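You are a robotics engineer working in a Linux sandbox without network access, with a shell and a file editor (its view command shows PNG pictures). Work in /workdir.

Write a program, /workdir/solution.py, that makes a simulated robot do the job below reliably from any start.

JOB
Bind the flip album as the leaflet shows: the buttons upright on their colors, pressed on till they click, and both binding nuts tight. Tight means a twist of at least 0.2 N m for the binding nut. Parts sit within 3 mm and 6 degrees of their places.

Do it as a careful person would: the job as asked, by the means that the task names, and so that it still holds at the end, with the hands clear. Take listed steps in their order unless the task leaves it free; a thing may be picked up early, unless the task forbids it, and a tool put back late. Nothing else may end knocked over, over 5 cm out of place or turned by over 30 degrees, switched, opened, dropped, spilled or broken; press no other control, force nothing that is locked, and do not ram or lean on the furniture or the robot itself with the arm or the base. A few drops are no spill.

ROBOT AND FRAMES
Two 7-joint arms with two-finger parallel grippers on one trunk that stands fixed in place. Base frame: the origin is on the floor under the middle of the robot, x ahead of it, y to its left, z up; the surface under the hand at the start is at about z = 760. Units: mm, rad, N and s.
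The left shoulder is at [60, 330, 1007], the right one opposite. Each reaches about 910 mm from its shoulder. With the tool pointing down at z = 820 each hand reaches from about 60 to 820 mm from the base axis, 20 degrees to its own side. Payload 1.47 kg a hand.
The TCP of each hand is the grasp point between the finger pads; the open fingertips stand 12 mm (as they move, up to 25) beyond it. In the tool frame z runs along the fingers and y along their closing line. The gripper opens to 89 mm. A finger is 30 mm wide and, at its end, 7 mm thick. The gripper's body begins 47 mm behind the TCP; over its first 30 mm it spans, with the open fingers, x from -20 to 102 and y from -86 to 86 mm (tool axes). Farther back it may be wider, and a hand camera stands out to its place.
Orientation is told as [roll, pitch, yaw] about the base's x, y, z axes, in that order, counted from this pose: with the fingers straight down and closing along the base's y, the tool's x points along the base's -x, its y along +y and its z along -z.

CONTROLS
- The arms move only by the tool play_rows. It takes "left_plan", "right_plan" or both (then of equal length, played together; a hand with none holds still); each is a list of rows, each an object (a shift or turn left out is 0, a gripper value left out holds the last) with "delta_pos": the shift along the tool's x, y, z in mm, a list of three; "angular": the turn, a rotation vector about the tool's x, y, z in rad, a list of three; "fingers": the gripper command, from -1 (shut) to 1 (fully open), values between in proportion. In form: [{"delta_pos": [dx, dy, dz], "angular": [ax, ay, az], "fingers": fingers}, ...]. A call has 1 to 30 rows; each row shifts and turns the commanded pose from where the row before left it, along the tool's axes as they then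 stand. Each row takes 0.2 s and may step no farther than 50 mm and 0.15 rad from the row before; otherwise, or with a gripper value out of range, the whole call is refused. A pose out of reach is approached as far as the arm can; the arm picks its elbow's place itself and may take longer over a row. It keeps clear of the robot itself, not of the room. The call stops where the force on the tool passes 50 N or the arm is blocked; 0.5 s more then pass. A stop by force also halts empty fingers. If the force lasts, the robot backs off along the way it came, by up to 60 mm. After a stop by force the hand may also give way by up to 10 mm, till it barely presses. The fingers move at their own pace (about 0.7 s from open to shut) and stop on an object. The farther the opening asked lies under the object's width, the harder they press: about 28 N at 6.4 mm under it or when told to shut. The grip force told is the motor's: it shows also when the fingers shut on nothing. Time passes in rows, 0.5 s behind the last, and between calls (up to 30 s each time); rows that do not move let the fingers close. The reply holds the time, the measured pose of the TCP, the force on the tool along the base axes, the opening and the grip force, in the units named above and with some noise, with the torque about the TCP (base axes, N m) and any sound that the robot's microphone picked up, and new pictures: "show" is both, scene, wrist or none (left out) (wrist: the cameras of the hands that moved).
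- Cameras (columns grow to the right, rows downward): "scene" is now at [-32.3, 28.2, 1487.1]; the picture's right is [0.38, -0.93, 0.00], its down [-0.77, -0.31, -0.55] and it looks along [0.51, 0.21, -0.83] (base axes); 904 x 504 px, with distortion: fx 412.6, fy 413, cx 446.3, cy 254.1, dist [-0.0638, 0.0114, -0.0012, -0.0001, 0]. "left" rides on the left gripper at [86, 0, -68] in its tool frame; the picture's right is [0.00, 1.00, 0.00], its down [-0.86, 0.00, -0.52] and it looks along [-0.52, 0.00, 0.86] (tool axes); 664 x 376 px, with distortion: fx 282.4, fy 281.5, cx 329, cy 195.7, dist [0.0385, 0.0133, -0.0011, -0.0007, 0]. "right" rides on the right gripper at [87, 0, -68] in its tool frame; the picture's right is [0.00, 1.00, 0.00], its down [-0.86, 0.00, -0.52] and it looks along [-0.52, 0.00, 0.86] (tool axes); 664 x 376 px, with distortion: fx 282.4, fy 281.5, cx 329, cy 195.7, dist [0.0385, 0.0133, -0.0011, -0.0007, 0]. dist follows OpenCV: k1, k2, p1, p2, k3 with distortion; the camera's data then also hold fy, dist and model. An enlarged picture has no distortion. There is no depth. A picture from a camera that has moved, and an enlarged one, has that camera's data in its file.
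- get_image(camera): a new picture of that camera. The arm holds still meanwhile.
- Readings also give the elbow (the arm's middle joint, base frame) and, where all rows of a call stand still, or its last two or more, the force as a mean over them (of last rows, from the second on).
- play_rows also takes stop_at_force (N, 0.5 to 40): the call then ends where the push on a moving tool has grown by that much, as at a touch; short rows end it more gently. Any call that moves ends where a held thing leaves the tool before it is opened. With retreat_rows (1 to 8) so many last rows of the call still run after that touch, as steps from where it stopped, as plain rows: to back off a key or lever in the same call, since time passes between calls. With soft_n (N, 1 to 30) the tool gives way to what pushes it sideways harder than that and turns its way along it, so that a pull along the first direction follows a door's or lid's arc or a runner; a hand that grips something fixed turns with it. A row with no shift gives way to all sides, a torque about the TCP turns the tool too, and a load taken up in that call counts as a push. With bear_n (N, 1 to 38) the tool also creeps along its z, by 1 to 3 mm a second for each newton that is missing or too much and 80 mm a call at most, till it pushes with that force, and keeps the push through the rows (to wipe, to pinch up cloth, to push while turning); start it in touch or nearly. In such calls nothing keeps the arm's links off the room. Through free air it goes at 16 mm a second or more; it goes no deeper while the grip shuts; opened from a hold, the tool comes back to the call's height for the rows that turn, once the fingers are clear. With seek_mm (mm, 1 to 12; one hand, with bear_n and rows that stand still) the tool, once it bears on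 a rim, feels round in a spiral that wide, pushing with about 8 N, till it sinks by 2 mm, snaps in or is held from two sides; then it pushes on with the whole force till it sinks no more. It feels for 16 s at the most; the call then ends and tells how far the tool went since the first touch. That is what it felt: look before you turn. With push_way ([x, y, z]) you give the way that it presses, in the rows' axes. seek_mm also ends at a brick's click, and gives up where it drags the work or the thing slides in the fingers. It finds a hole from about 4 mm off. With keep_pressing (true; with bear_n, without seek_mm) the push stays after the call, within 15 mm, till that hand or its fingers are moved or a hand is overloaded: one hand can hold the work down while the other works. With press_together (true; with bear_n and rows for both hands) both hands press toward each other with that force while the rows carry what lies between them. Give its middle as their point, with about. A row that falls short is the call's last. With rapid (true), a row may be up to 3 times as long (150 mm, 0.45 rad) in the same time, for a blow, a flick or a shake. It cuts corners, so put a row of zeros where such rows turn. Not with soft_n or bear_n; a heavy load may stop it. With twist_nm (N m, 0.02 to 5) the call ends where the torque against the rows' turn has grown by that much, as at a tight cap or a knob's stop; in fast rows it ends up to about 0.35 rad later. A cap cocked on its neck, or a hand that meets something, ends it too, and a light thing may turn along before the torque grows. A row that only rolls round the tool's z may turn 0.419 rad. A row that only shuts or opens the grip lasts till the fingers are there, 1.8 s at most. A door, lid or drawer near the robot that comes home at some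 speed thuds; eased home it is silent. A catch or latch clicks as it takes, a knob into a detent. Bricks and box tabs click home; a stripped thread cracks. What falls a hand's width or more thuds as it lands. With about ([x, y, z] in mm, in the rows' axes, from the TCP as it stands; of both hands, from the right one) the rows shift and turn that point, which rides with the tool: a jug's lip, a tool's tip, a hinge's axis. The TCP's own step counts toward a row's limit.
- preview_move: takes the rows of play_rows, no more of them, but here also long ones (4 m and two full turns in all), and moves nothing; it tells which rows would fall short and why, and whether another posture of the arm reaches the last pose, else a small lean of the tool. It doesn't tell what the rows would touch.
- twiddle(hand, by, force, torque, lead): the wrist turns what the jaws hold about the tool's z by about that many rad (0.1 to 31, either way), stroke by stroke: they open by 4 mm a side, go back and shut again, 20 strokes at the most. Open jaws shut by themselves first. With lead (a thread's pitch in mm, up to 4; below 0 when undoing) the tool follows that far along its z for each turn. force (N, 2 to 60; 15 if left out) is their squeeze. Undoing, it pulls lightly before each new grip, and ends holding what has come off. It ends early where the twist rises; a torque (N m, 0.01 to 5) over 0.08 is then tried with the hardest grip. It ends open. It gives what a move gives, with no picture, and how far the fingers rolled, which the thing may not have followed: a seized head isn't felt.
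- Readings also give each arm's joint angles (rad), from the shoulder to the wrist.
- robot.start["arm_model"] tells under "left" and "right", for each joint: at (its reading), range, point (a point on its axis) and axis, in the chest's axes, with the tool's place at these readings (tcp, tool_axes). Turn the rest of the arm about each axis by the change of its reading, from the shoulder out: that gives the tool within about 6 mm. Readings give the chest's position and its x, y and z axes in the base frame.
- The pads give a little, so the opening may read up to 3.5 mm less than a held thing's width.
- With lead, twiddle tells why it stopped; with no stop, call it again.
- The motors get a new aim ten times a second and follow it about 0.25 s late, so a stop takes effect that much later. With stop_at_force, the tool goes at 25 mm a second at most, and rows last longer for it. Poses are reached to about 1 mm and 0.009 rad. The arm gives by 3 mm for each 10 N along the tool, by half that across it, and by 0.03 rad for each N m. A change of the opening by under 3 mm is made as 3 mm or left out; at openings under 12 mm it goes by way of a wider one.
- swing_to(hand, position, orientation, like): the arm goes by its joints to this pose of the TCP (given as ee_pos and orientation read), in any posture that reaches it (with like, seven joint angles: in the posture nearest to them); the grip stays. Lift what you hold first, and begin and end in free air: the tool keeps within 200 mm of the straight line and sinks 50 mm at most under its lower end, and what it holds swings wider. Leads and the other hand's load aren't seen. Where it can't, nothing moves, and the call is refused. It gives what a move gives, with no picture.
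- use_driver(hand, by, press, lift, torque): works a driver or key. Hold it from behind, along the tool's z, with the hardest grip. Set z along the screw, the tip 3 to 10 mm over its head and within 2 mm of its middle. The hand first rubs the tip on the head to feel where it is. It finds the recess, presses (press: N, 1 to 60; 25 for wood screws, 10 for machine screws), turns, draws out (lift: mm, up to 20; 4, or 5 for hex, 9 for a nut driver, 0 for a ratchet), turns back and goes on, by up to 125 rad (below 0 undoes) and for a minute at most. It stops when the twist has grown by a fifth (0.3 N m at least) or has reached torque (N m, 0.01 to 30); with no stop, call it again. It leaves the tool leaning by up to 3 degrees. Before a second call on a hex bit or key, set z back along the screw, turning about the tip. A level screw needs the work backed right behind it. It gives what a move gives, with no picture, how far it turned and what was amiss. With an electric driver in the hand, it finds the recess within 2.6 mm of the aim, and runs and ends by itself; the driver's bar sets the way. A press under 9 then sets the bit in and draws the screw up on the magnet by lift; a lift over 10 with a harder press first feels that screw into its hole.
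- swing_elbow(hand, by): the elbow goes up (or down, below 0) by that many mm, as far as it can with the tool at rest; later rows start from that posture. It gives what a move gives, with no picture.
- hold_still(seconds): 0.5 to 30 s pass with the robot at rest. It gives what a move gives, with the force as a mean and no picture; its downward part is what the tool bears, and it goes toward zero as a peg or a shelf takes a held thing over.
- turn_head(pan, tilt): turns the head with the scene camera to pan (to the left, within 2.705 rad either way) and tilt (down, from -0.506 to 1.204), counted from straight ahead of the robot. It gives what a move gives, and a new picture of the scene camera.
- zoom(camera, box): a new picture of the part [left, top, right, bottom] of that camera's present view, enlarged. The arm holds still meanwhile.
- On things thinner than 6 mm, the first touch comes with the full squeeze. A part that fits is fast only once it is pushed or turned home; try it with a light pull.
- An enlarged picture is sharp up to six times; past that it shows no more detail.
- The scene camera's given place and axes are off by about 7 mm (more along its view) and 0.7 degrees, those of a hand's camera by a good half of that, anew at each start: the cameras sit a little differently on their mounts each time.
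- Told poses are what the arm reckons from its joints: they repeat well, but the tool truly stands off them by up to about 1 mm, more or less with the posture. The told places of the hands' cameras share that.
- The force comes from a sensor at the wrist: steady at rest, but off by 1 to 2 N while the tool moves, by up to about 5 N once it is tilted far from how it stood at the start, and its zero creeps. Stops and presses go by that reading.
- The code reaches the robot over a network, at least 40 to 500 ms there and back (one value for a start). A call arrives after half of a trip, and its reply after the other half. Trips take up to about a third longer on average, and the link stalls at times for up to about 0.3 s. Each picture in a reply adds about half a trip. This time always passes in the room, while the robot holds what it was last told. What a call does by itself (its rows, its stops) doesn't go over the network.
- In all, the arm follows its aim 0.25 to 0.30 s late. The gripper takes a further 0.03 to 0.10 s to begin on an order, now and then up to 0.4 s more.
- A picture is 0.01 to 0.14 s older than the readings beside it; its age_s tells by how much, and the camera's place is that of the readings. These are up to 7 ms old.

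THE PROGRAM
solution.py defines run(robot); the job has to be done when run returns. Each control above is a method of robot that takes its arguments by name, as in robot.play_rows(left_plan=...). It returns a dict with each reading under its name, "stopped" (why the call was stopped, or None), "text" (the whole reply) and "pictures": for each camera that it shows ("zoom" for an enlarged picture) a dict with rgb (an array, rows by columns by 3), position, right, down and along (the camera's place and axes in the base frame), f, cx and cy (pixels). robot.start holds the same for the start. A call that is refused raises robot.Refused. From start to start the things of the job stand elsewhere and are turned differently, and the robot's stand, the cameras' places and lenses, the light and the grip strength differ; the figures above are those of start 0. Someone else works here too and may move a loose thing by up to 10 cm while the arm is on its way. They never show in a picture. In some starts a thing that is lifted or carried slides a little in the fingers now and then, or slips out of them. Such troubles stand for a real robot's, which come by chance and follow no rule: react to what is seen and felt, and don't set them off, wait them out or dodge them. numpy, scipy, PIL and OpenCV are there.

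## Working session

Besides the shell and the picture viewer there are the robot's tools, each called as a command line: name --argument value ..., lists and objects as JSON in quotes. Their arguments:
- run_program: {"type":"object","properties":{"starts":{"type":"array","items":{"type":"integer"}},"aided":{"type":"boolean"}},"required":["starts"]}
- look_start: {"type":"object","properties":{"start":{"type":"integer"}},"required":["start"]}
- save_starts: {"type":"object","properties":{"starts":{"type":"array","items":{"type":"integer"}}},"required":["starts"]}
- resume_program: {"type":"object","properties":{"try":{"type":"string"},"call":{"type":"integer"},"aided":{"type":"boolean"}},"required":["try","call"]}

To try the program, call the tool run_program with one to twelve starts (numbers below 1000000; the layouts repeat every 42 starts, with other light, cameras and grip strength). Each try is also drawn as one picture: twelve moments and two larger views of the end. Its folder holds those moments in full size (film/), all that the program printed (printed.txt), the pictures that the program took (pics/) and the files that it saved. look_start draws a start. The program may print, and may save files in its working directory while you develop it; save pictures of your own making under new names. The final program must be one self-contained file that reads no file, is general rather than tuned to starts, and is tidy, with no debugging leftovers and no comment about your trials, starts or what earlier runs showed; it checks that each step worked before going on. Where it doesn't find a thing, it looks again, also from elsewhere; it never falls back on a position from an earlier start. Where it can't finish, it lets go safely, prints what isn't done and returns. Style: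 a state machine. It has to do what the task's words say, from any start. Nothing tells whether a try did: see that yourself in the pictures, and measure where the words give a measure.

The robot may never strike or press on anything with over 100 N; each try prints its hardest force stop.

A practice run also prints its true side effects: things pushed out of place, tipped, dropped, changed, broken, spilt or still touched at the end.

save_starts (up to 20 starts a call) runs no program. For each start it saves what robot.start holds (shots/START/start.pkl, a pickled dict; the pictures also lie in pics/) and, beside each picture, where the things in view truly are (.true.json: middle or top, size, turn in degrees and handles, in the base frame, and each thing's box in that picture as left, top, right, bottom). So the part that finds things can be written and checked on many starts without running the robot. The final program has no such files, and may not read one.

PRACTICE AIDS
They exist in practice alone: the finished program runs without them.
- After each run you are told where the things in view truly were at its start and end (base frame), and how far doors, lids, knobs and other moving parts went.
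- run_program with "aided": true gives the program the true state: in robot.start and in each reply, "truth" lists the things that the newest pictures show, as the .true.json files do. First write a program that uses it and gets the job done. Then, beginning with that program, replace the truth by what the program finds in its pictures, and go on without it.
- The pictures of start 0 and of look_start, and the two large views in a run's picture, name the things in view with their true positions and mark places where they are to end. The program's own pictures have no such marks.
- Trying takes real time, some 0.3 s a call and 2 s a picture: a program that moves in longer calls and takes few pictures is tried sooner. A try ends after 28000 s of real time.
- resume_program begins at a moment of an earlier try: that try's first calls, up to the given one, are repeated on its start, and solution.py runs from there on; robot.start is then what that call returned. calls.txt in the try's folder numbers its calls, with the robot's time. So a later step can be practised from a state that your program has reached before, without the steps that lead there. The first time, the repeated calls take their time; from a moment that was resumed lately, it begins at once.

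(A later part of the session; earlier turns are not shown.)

```bash
cd /workdir; cat src/00_head.py src/70_job.py
```

```text
"""Binds the flip album as its leaflet shows.

The head camera finds the board and the parts on and round it. Each part is then measured with a hand
camera, picked up, measured again in the fingers, and put in its place under force control; a look at
the album confirms each step. A part that lies badly or out of the placing hand's reach is first set
down on a free spot of the board. Units: mm, rad, N and N m; poses are 4 x 4 matrices in the base frame.
"""
from collections import Counter, namedtuple
from contextlib import suppress
from functools import lru_cache
from itertools import combinations, islice, product

import cv2
import numpy as np
from scipy.ndimage import maximum_filter1d
from scipy.spatial import cKDTree
from scipy.spatial.transform import Rotation

# The workplace
TABLE_Z = 760.0
BOARD_HALF = (114.4, 405.0)
BOARD_DEPTH = 6.0
BOARD_Z = TABLE_Z + BOARD_DEPTH
RISER_Z = BOARD_Z + 9           # pages, spacers and washers are laid out on risers
RAIL_Y = 30.0                   # those of the spacers are two rails, this far to either side
CLUTTER_Z = TABLE_Z + 11        # the top of the flat things that lie on the table
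WALL_X = BOARD_HALF[0] + 40     # this far behind the board's middle things stand that lean away from it
WALL_SLOPE, WALL_GAPS = 0.3, 40.0  # and between them there are gaps that deep

# The album, whose frame lies in the middle of the back cover's top face, with x toward the posts
ALBUM_Z = BOARD_Z + 14.8
POST_X, POST_Y, POST_HEIGHT = 20.0, 40.0, 53.1
PEG_X, PEG_HEIGHT, FIELD_RADIUS = -13.0, 4.4, 12.42
THREAD_PITCH, THREAD_LENGTH, NUT_TEETH = 1.0, 8.8, 24
NUT_ENTRY = 2.6                 # how far a nut slides over its post before the thread begins
NUT_RUN = 18.0                  # how far a nut is run down at a time
NUT_TWIST, LEAST_TWIST = 0.28, 0.23  # the twist that a nut is given, and the least that counts as tight

# The robot
SHOULDER = np.array([60.0, 330.0, 1007.0])
WRIST_LENGTH, SHOULDER_OFFSET = 247.0, 76.0
FOLDED_LENGTH, ARM_LENGTH = 250.0, 630.0  # from the shoulder to the wrist
TRUNK_X = 165.0                 # the wrist stays ahead of this
MAX_ROLL = 2.7                  # of the last joint, either way
LOW_ELBOW = -0.7                # the second joint's angle under which reaching out would wind the shoulder round
POSTURE = (0.0, -0.7, -0.45, 2.18, -0.3, 1.5)  # of the first six joints at rest
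GIVE = 0.5                      # of the arm along the tool, in mm for each N
FULL_OPENING, LOOKING_OPENING, TIP_OPENING = 89.0, 70.0, 10.0
CAMERA_PLACE, CAMERA_TILT = (86.5, 0, -67.5), 0.544
UP = np.array([0.0, 0.0, 1.0])
DOWN = np.diag([-1.0, 1.0, -1.0, 1.0])
PARK = np.array([330.0, 540.0, 1060.0])

# Handling
SQUEEZE, RELEASE = 7.0, 4.0     # the opening asked under a part's width to hold it, and over it to let go
CLEARANCE = 10.0                # over everything on the way
LOWEST_TRAVEL = BOARD_Z + 26
MOST_TOOL_TILT, MOST_LEAN = 0.8, 1.25  # as it picks a part up, and as it sets one down
MOST_DROP, RIGHTING_DROP = 3.0, 20.0   # how far over the ground it lets go of a part, and of an overturned one
MOST_SKEW = 0.04                # of a button that counts as upright
TOUCH, PUSH, PRESS = 3.0, 8.0, 28.0
MAKESHIFT = 10                  # the penalty of a hold that is only used when there is no other way
MAX_SETBACKS, MAX_RELAYS = 20, 12      # in one step of the leaflet

# Pictures
FAINTEST_EDGE, FAIR_EDGE, CLEAR_EDGE = 0.8, 3.0, 5.0


class Setback(Exception):
    """Something went otherwise than planned."""


class OutOfSight(Setback):
    """No hand camera can be brought to a place."""


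# ---------------------------------------------------------------- the job

TILES = (-315, -105, 105, 315)  # the places along the board of which the head takes enlarged pictures
CHART_HEIGHT = 11.0             # of the loose parts' tops over the board


class Job:
    """The state machine. Each state returns the next one, or raises a Setback, which leads to recover."""

    def __init__(self, robot):
        self.link = Link(robot)
        self.hands = [Hand(self.link, 'left'), Hand(self.link, 'right')]  # the hand at work comes first
        self.bench = self.part = self.plan = None
        self.begin_step()

    @property
    def hand(self):
        return self.hands[0]

    def run(self):
        state = self.survey
        while state:
            try:
                state = state()
            except Setback as setback:
                print(f'Setback: {setback}.')
                self.setbacks += 1
                state = self.recover if self.setbacks <= MAX_SETBACKS else self.give_up

    # ------------------------------------------------------------ states

    def survey(self):
        """Finds the board and the parts with the head camera."""
        for hand in self.hands:
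            hand.go(hand.rest_pose(), 40.0)
            hand.straighten()
        views, board = self.head_views()
        self.bench = Bench(levelled(board, BOARD_Z))
        for sighting in sightings(self.head_charts(views, board), self.bench.wanted(), self.bench.bound()):
            _, part, view = sighting
            if len(part.kind.riser):
                self.bench.risers.append(Part(part.kind, view.slid(levelled(part.pose), RISER_Z + part.kind.depth)))
                self.bench.loose.append(self.bench.risers[-1])
            else:
                self.bench.loose.append(settled(sighting, self.bench.ground(), 11))
        return self.register

    def register(self):
        """Measures the album with a hand camera, and moves all that the head has found to match."""
        bench = self.bench
        sheet = bench.top_sheet()
        view = self.inspect(sheet, 40, np.pi / 2 + self.setbacks, 130)
        score, seen, _ = measure(view, sheet, 32 + 3 * self.setbacks, sheet.kind.yaws(0.07))
        if score < sheet.kind.least_score:
            raise Setback('the album does not show clearly')
        bench.move(view.slid(levelled(seen.pose), sheet.pose[2, 3]) @ np.linalg.inv(sheet.pose))
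        bench.registered = True
        return self.choose

    def choose(self):
        """Plans how to get a part for the step at hand into the album."""
        bench = self.bench
        if bench.done == len(STEPS):
            return self.finish
        if self.relays > MAX_RELAYS:
            return self.give_up
        if self.hand.wound and not any(part.seen_by for part in bench.loose):
            self.park()
        seat = bench.seat()
        parts = [part for part in bench.loose if part.kind is seat.kind]
        if not parts:
            return self.search
        parts = [part for part in parts if part not in bench.risers] or parts
        parts.sort(key=lambda part: (not part.seen_by, apart(part.pose, seat.pose)))
        self.plan = next(filter(None, self.plans(parts)), None)
        self.part = self.plan.part if self.plan else parts[0]
        if self.plan and self.plan.grasp.hand in self.part.seen_by:
            return self.drag if self.plan.way == 'drag' else self.pick
        if self.plan or not self.part.seen_by:
            return self.look
        if bench.wall == WALL_X:
            bench.wall, self.part.seen_by = WALL_X + WALL_GAPS, []
        elif bench.clutter or any(hand.unreached for hand in self.hands):
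            self.forget_obstacles()
        else:
            self.forget(self.part)
            raise Setback(f'there is no way to pick up the {seat.kind.name}')
        return self.choose

    def look(self):
        """Measures the chosen part from near by, with the hand that is to pick it up."""
        part, first = self.part, heading(self.hand.pose)
        if self.plan:
            self.employ(self.plan.grasp.hand)
            first = heading(part.pose @ self.plan.grasp.tool)
        meant = self.hand
        if not self.examine(part, first):
            self.forget(part)
            raise Setback(f'the {part.kind.name} is not where it was seen')
        part.seen_by.append(meant)
        return self.choose

    def drag(self):
        """Drags a part into the open with a light touch of the fingertips."""
        part, grasp, goal, _ = self.plan
        self.employ(grasp.hand)
        hand, tool = self.hand, part.pose @ grasp.tool
        hand.travel(raised(tool, 20), self.bench.relief(), grasp.width)
        free = hand.push
        if hand.approach(tool, UP, (8, -4)) < 4:
            hand.ease(free + 1)
            hand.go(shifted(hand.aim, (goal[:3, 3] - part.pose[:3, 3]) * (1, 1, 0)), 3.0, bear_n=TOUCH + 1)
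        part.pose, part.seen_by = goal, []
        self.relays, self.shunned = self.relays + 1, []
        self.withdraw()
        return self.choose

    def pick(self):
        part, grasp = self.plan.part, self.plan.grasp
        self.employ(grasp.hand)
        hand, seen = self.hand, shifted(part.pose, part.offset)
        tool, up = seen @ grasp.tool, seen[:3, 2] if tilt_of(seen) < MOST_TOOL_TILT else UP
        for other in self.bench.loose:
            other.seen_by = []
        hand.travel(shifted(tool, 30 * up), self.bench.relief(), grasp.width + grasp.gap)
        free = hand.push
        grounded = self.bench.relief(without=[part]).room(moved(part.pose @ grasp.tool, hand.body(grasp.width))) < 1
        if hand.approach(tool, up, (22, 12, -3 if grounded else 0)) > 2.5 + grounded:
            self.bench.clutter.append(hand.fingertips())
            self.shunned.append(tool[:3, 1])
            raise Setback(f'the fingers met something over the {part.kind.name}')
        hand.ease(free)
        before = hand.pose
        hand.grip(grasp.width - SQUEEZE)
        if not hand.holds(grasp.width) or (hand.pose[:3, 3] - before[:3, 3]) @ up > 2:
            hand.grip(grasp.width + grasp.gap)
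            self.shunned.append(tool[:3, 1])
            raise Setback(f'the fingers did not get hold of the {part.kind.name}')
        held = np.linalg.inv(hand.pose) @ seen
        centring = (np.linalg.inv(grasp.tool) - held)[1, 3]
        hand.load = Load(part.kind, shifted(held, (0, centring, 0)), grasp.width)
        self.bench.loose.remove(part)
        hand.go(shifted(hand.aim, 12 * up), 6.0)
        return self.carry

    def carry(self):
        """Brings the part over its free spot, or over the album to where the marks show past it."""
        hand, bench, relief = self.hand, self.bench, self.bench.relief()
        tool = self.plan.goal @ self.plan.grasp.tool
        if self.plan.way == 'relay':
            hand.travel(raised(tool, 20), relief)
            return self.set_down
        tool = raised(tool, ALBUM_Z + POST_HEIGHT + CLEARANCE + hand.load.kind.depth - self.plan.goal[2, 3])
        marks = np.vstack([moved(mark, ring(FIELD_RADIUS, 8) if hand.load.kind in BUTTONS else [(0, 0, 0), (0, 0, -THREAD_LENGTH)])
                           for mark in bench.marks()])
        around = (shifted(tool, aside) for radius in span(0, 100, 5) for aside in ring(radius, 12))
        around = (T for T in around if hand.reaches(T) and not relief.overreach(moved(T, hand.body())))
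        hand.travel(next(hand.sighting_poses(around, marks, 7 + min(self.setbacks, 5)), tool), relief)
        return self.align

    def unload(self):
        """Plans to set down the part that the hand holds."""
        planner = Planner(self.bench, self.hands, [], self.hand.carried)
        plan = planner.relay([self.plan.grasp]) or planner.relay([self.plan.grasp], onward=False)
        if plan is None:
            raise Setback('there is no free spot')
        self.plan = plan
        return self.carry

    def set_down(self):
        hand, goal, free = self.hand, self.plan.goal, self.hand.push
        hand.approach(goal @ self.plan.grasp.tool, UP, (6, -3))
        hand.ease(free)
        kind = hand.release().kind
        height = self.bench.relief().room(moved(goal, kind.body))
        self.bench.loose.append(Part(kind, at_rest(kind, raised(goal, -height))))
        self.relays, self.shunned = self.relays + 1, []
        self.withdraw()
        return self.choose

    def align(self):
        """Measures how the part sits in the fingers, and where the album stands."""
        hand, kind = self.hand, self.hand.load.kind
        seen = measure_load(hand)
        if seen is not None:
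            hand.load = hand.load._replace(pose=np.linalg.inv(hand.pose) @ seen)
        elif self.setbacks < 5:
            raise Setback(f'the {kind.name} does not show clearly in the fingers')
        self.plan = self.plan._replace(grasp=self.plan.grasp._replace(tool=np.linalg.inv(hand.load.pose)))
        room = self.bench.relief().room(moved(self.seated_tool(), gripper_body(hand.load.width, hand.load.width)))
        if tool_tilt(self.plan.grasp.tool) > kind.seat_tilt + 0.15 or room < -kind.seat_drop - 4:
            return self.unload
        self.bench.album = find_album(hand, self.bench, 15 if self.setbacks > self.misses else 6)
        return self.insert

    def insert(self):
        """Lowers the part onto the posts or its peg till it rests."""
        hand, kind, tool = self.hand, self.hand.load.kind, self.seated_tool()
        if self.misses > 1:
            tool = shifted(tool, ring(1.0, 5)[2 * self.misses % 5])
        entry, rest = kind.heights(STEPS[self.bench.done].seat)
        hand.go(raised(tool, hand.pose[2, 3] - tool[2, 3]), 12.0)
        self.placing, free = True, hand.force
        highest, lowest = max(entry - 3, rest + 1.5 + 0.2 * self.misses), max(entry - 5, rest - 4)
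        height = hand.approach(tool, UP, (entry + 6, entry + 2.5, lowest))
        for _ in range(2):
            if highest < height < entry + 2:
                aside = hand.coax(free)
                tool, self.bench.album = shifted(tool, aside), shifted(self.bench.album, aside)
                height = hand.approach(tool, UP, (lowest,))
        if height > highest or (kind is NUT and height < rest - 3):
            self.misses += 1
            raise Setback(f'the {kind.name} did not go on')
        return self.press if kind in BUTTONS else self.start_nut if kind is NUT else self.slide

    def slide(self):
        """Leads the part down the posts, joggling it where it catches."""
        hand = self.hand
        home = raised(hand.aim, self.bench.seat().pose[2, 3] - hand.carried.pose[2, 3])
        height, width = hand.pose[2, 3] - home[2, 3], hand.load.width
        lowest = max(0, -self.bench.relief().room(moved(home, gripper_body(width, width))))
        for aside, force in zip([np.zeros(3)] * 2 + ring(0.7, 3), (TOUCH + 1, 6, 6, 6, PUSH)):
            if height > lowest + 3.5:
                height = hand.approach(shifted(home, aside), UP, [h for h in (3, -2) if h < height - 1], force)
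        hand.ease()
        return self.let_go

    def press(self):
        """Presses the button on till it clicks, unless it has slid in the fingers since it was measured."""
        seen = measure_load(self.hand)
        if seen is not None and self.setbacks < 3:
            slip = np.linalg.inv(self.hand.carried.pose) @ seen
            if np.hypot(*slip[:2, 3]) > 1.5 or abs(yaw_of(slip)) > 0.05 or tilt_of(slip) > 0.08:
< truncated lines 310-339 >
...E)
            hand.go(last)
            hand.grip(width + RELEASE)
        self.withdraw()
        return self.check

    def start_nut(self):
        """Turns the nut about its post as far as the wrist goes, so that the thread takes it."""
        hand = self.hand
        hand.play(screwing(hand.aim, hand.carried.pose[:3, 3], hand.present_roll() + MAX_ROLL - 0.5, 0.14))
        hand.release()
        return self.tighten

    def tighten(self):
        """Runs the nut down with the fingertips, then turns it with the hardest grip till the twist is enough."""
        hand, seat, width = self.hand, self.bench.seat().pose, 2 * NUT.radius
        tool = tool_at(seat[:3, 3] + UP * (fingertip(width) - 5), hand.bearing(hand.pose) - np.pi)
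        hand.travel(raised(tool, 25), self.bench.relief(plus=[Part(NUT, raised(seat, 7))]), width + 12)
        if hand.approach(tool, UP, (0,)) > 3:
            raise Setback('the fingers do not get round the nut')
        for _ in range(3):
            hand.twiddle(NUT_RUN)
            hand.grip(width + 12)
            hand.go(tool)
            self.fast = hand.wrench(seat[:3, 3], width) >= LEAST_TWIST
            hand.grip(width + 12)
            if self.fast:
                break
            hand.go(tool)
        self.withdraw()
        return self.check

    def let_go(self):
        self.hand.release()
        self.withdraw()
        return self.check

    def check(self):
        """Looks whether the part sits in its place, and helps it there if it is on its way."""
        bench, kind = self.bench, self.bench.seat().kind
        _, rest = kind.heights(STEPS[bench.done].seat)
        score, miss = self.seating(rest)
        started = score >= kind.least_score - 0.15 and np.hypot(*miss[:2, 3]) < 4
        if started and kind.seated(miss) and (self.fast or not rest):
            self.skew = yaw_of(miss)
            if kind in BUTTONS and score >= kind.least_score and abs(self.skew) > MOST_SKEW:
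                self.relays += 1
                return self.swivel if self.relays <= MAX_RELAYS else self.give_up
            bench.done, bench.wall = bench.done + 1, WALL_X
            self.forget_obstacles()
            self.begin_step()
            return self.choose
        if self.helps < 2 and (started or not (rest or self.helps)):
            self.helps += 1
            return self.tighten if kind is NUT else self.push
        if not (started and kind is NUT):
            self.placing, self.fast, self.helps, self.last_seen = False, False, 0, bench.seat()
        raise Setback(f'the {kind.name} is not in its place')

    def search(self):
        """Looks for a part that is missing for the step at hand, till a find stands a close look."""
        bench, kind, false = self.bench, self.bench.seat().kind, []
        lost, self.last_seen = self.last_seen, None
        for sighting in self.finds(lost, false):
            part = settled(sighting, bench.ground(), 4)
            if self.examine(part, heading(self.hand.pose)):
                bench.loose.append(part)
                return self.choose
            false.append(part)
        if not any(part.kind is kind for part in bench.loose):
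            self.last_seen = lost
        bench.wall = WALL_X + WALL_GAPS
        self.setbacks += 2
        raise Setback(f'the {kind.name} is nowhere to be seen')

    def recover(self):
        """Lifts the hand clear and takes the job up again, now and then with the other hand."""
        if self.bench is None:
            return self.survey
        hand = self.hand
        if hand.lost:
            self.last_seen, hand.lost = hand.lost, None
        self.withdraw()
        if hand.wound:
            self.park()
        if hand.load:
            self.placing = False
            return self.carry if self.setbacks % 4 and hand.reaches(self.plan.goal @ self.plan.grasp.tool) else self.unload
        if self.placing:
            return self.check
        if self.setbacks % 5 == 4:
            self.employ(self.hands[1])
        return self.register if not self.bench.registered else self.search if self.last_seen else self.choose

    def give_up(self):
        """Sets down what the hand holds, if need be right where it is, and tells what is left undone."""
        hand = self.hand
        with suppress(Setback):
            for state in (self.withdraw, self.unload, self.carry, self.set_down) if hand.load else ():
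                state()
        with suppress(Setback):
            if hand.load:
                hand.approach(raised(hand.aim, TABLE_Z - hand.pose[2, 3]), UP, (0,))
                hand.release()
            if self.bench:
                self.withdraw()
                self.park()
        print('Not done:', ', '.join(step.kind.name for step in STEPS[self.bench.done if self.bench else 0:]))

    def finish(self):
        with suppress(Setback):
            self.park()
        print('The album is bound.')

    # ------------------------------------------------------------ what the states share

    def begin_step(self):
        self.setbacks = self.misses = self.helps = self.relays = 0
        self.shunned = []       # closing lines along which a grasp has failed
        self.placing = False    # whether the part may be in the album by now
        self.fast = False       # whether the button has been pressed on, or the nut turned tight
        self.skew = 0.0         # how far the part has shown to be turned in its place
        self.last_seen = None   # a part that has gone missing, as it was last seen

    def plans(self, parts):
        """Plans for these parts, the simplest first; the last resorts are to move a neighbour out of the
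        way, and to drag the part, which comes first once several grasps have failed."""
        planners = [Planner(self.bench, self.hands, self.shunned, part) for part in parts]
        part = parts[0]
        if len(self.shunned) > 2:
            yield planners[0].drag()
        for makeshift in (False, True):
            yield from (planner.direct(planner.part.pose, makeshift) for planner in planners)
            yield from (planner.relay(planner.grasps(planner.part.pose, makeshift)) for planner in planners)
        if part.seen_by:
            if not any(planners[0].grasps(part.pose, False)):
                yield from self.clearings(part, lambda planner: any(planner.grasps(part.pose, False)))
            yield planners[0].drag()
            yield from self.clearings(part, Planner.drag)

    def clearings(self, part, gets_on):
        """Plans that move a neighbour of a part away, if a planner gets on without it, or without all the nearest."""
        near = sorted(set(self.bench.loose) - {part}, key=lambda other: apart(part.pose, other.pose))[:3]
        for group in (*([other] for other in near), near):
            for other in group if gets_on(Planner(self.bench, self.hands, [], part, group)) else ():
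                planner = Planner(self.bench, self.hands, self.shunned, other)
                yield planner.relay(planner.grasps(other.pose, False), onward=False, far_from=[part])

    def seated_tool(self):
        """The tool's pose once the part that it holds is in its place."""
        seat, part = self.bench.seat().pose, self.hand.carried
        turn = min(part.kind.seat_turns, key=lambda turn: abs(wrapped(yaw_of(part.pose) - yaw_of(seat) - turn)))
        return seat @ level(0, 0, 0, turn) @ self.plan.grasp.tool

    def across_album(self, place):
        """The tool's pose at this place, with the fingers closing across the row of buttons."""
        tools = [tool_at(place, yaw_of(self.bench.album) + turn) for turn in ACROSS]
        return min(tools, key=lambda tool: abs(self.hand.roll(tool)) + 9 * (not self.hand.reaches(tool)))

    def press_down(self):
        """Presses straight down till something clicks or the push is as hard as a button can need."""
        hand, lowest = self.hand, self.bench.seat().pose[2, 3] + fingertip(self.hand.opening) - 12
        self.link.heard = ''
        for _ in range(4):
            hard = hand.go(raised(hand.aim, -8), 0.8, stop_at_force=PRESS - hand.push) or hand.push > PRESS - 5
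            self.fast = 'snap' in self.link.heard or (hard and self.helps > 0)
            if hard or self.fast or hand.pose[2, 3] < lowest:
                break
        hand.ease()

    def examine(self, part, first_heading):
        """Measures a loose part from near by. Returns whether it is there."""
        bench = self.bench
        headings, (x, y, z) = [first_heading, first_heading + np.pi / 2], part.pose[:3, 2]
        if not part.kind.round and abs(z) < 0.95:
            headings.insert(0, np.arctan2(-y * z, -x * z))  # the camera faces a part that leans
        with suppress(OutOfSight):
            for turn in headings:
                view = self.inspect(part, 22, turn)
                sighting = measure_loose(view, part)
                if sighting.score >= part.kind.least_score and not bench.mistaken(part, sighting):
                    bench.update(part, sighting)
                    bench.clutter.append(find_clutter(view, bench, part))
                    part.seen_by.append(self.hand)
                    return True
        return False

    def seating(self, highest):
        """How clearly the step's part shows in its place or up to so far over it, and its pose counted from that
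        place. Unless it clearly sits well, it is looked at from three sides."""
        fits = []
        for turn in (0, np.pi / 2, -np.pi / 2):
            view = self.inspect(self.bench.seat(), 12, heading(self.hand.pose) + turn)
            seat = self.bench.seat()
            higher = [raised(seat.pose, height) for height in span(0, highest, 3.5)[1:]]
            score, seen, _ = measure(view, seat, 4, seat.kind.yaws(np.pi if seat.kind.round else 0.05), higher)
            fits.append((score, np.linalg.inv(seat.pose) @ seen.pose))
            if score >= seat.kind.least_score and seat.kind.seated(fits[-1][1]):
                return fits[-1]
        return max(fits, key=lambda fit: fit[0])

    def forget(self, part):
        """Has a part searched for anew."""
        self.last_seen = part
        self.bench.loose.remove(part)

    def forget_obstacles(self):
        self.bench.clutter = []
        for hand in self.hands:
            hand.unreached = []

    def withdraw(self):
        """Lifts the hand straight up till it and its load are over everything near."""
        hand = self.hand
        room = self.bench.relief().room(moved(hand.pose, hand.body()), 8)
        if room < 2 * CLEARANCE:
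            hand.go(raised(hand.aim, min(2 * CLEARANCE - room, 70)), 8.0)

    def park(self):
        hand = self.hand
        if hand.wound or apart(hand.pose, hand.rest_pose()) > 20:
            with suppress(Setback):
                hand.travel(hand.rest_pose(), self.bench.relief())
            hand.straighten()

    def employ(self, hand):
        """Puts a hand to work while the other one rests."""
        if hand is not self.hand:
            self.park()
            self.hands.reverse()
            self.bench.album = levelled(self.bench.album, ALBUM_Z)  # each arm reckons heights a little differently
        if not hand.calibrated:
            place = moved(self.bench.board, (-30, np.clip(hand.shoulder[1] - self.bench.board[1, 3], -250, 0), 130))
            hand.travel(tool_at(place, hand.side * np.pi / 2 + 0.2 * self.setbacks), self.bench.relief())
            hand.calibrate()

    def inspect(self, part, margin, first_heading, distance=110):
        """A view of a part from near by, with the hand at work if that gets there."""
        relief, target = self.bench.relief(without=[part]), np.array([*part.middle[:2], part.body[:, 2].max()])
        for hand in list(self.hands):
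            tool = next(viewpoints(hand, relief, target, first_heading, distance), None)
            if tool is not None:
                self.employ(hand)
                hand.travel(tool, self.bench.relief(plus=[part]), LOOKING_OPENING)
                return hand.view_past(part.body[::7], margin)
        raise OutOfSight(f'no hand gets a view of the {part.kind.name}')

    def head_views(self):
        """Enlarged pictures along the board, and the board's pose as the head camera has it."""
        for turn in (None, (0.0, 0.95), (0.4, 0.95), (-0.4, 0.95)):
            reply = self.link.call('turn_head', pan=turn[0], tilt=turn[1]) if turn else self.link.call('get_image', camera='scene')
            wide = View(reply['pictures']['scene'])
            board = find_board(wide)
            if board is not None:
                views = [View(self.link.zoom('scene', wide.camera, moved(board, lattice([-150, 160], [y - 150, y + 150], [0]))))
                         for y in TILES]
                return views, fit_board(views, board)
        raise Setback('the board is not in sight')

    def head_charts(self, views, board):
        relief = self.bench.relief(without=self.bench.loose)
        for view in views:
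            view.camera = self.bench.board @ np.linalg.inv(board) @ view.camera
        return [Chart(view, relief, (0, y, CHART_HEIGHT), (relief.wall + 6, 175)) for view, y in zip(views, TILES)]

    def hand_charts(self, x, y, first_heading):
        """Charts of the ground round this place of the board, and of the album's top."""
        bench = self.bench
        margin, top = 70 if bench.seat().kind.round else 110, bench.top_sheet().pose[2, 3] - BOARD_Z
        view = self.inspect(Part(WASHER, bench.board @ level(x, y, 70)), margin, first_heading + np.pi * self.setbacks, 120)
        relief = bench.relief(without=bench.loose)
        return [Chart(view, relief, (x, y, CHART_HEIGHT), (170, 170)), Chart(view, relief, (0, 0, top + 6), (50, 80))]

    def finds(self, lost, false):
        """Sightings of what may be the missing part, other than the false ones: round the place where it was
        last seen, from the head, and all along the board."""
        bench, near = self.bench, []
        wanted = Counter({bench.seat().kind: 2})

        def known():
            return bench.bound() + bench.loose + false

        for turn in ACROSS if lost else ():
            x, y, _ = moved(np.linalg.inv(bench.board), lost.middle)
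            charts = self.hand_charts(np.clip(x, -60, 60), np.clip(y, -400, 400), turn)
            yield from sightings(charts, wanted, known())
            if not lost.kind.round:
                yield from find_fallen(charts[0], lost, known(), 0)
                near.append(charts[0])
        for chart in near if bench.seat().kind in SHEETS else ():
            yield from find_fallen(chart, lost, known(), np.pi)
        self.park()
        yield from sightings(self.head_charts(*self.head_views()), wanted, known())
        for y in span(-360, 360, 120):
            yield from sightings(self.hand_charts(0, y, np.pi / 2), wanted, known())


def run(robot):
    Job(robot).run()
```

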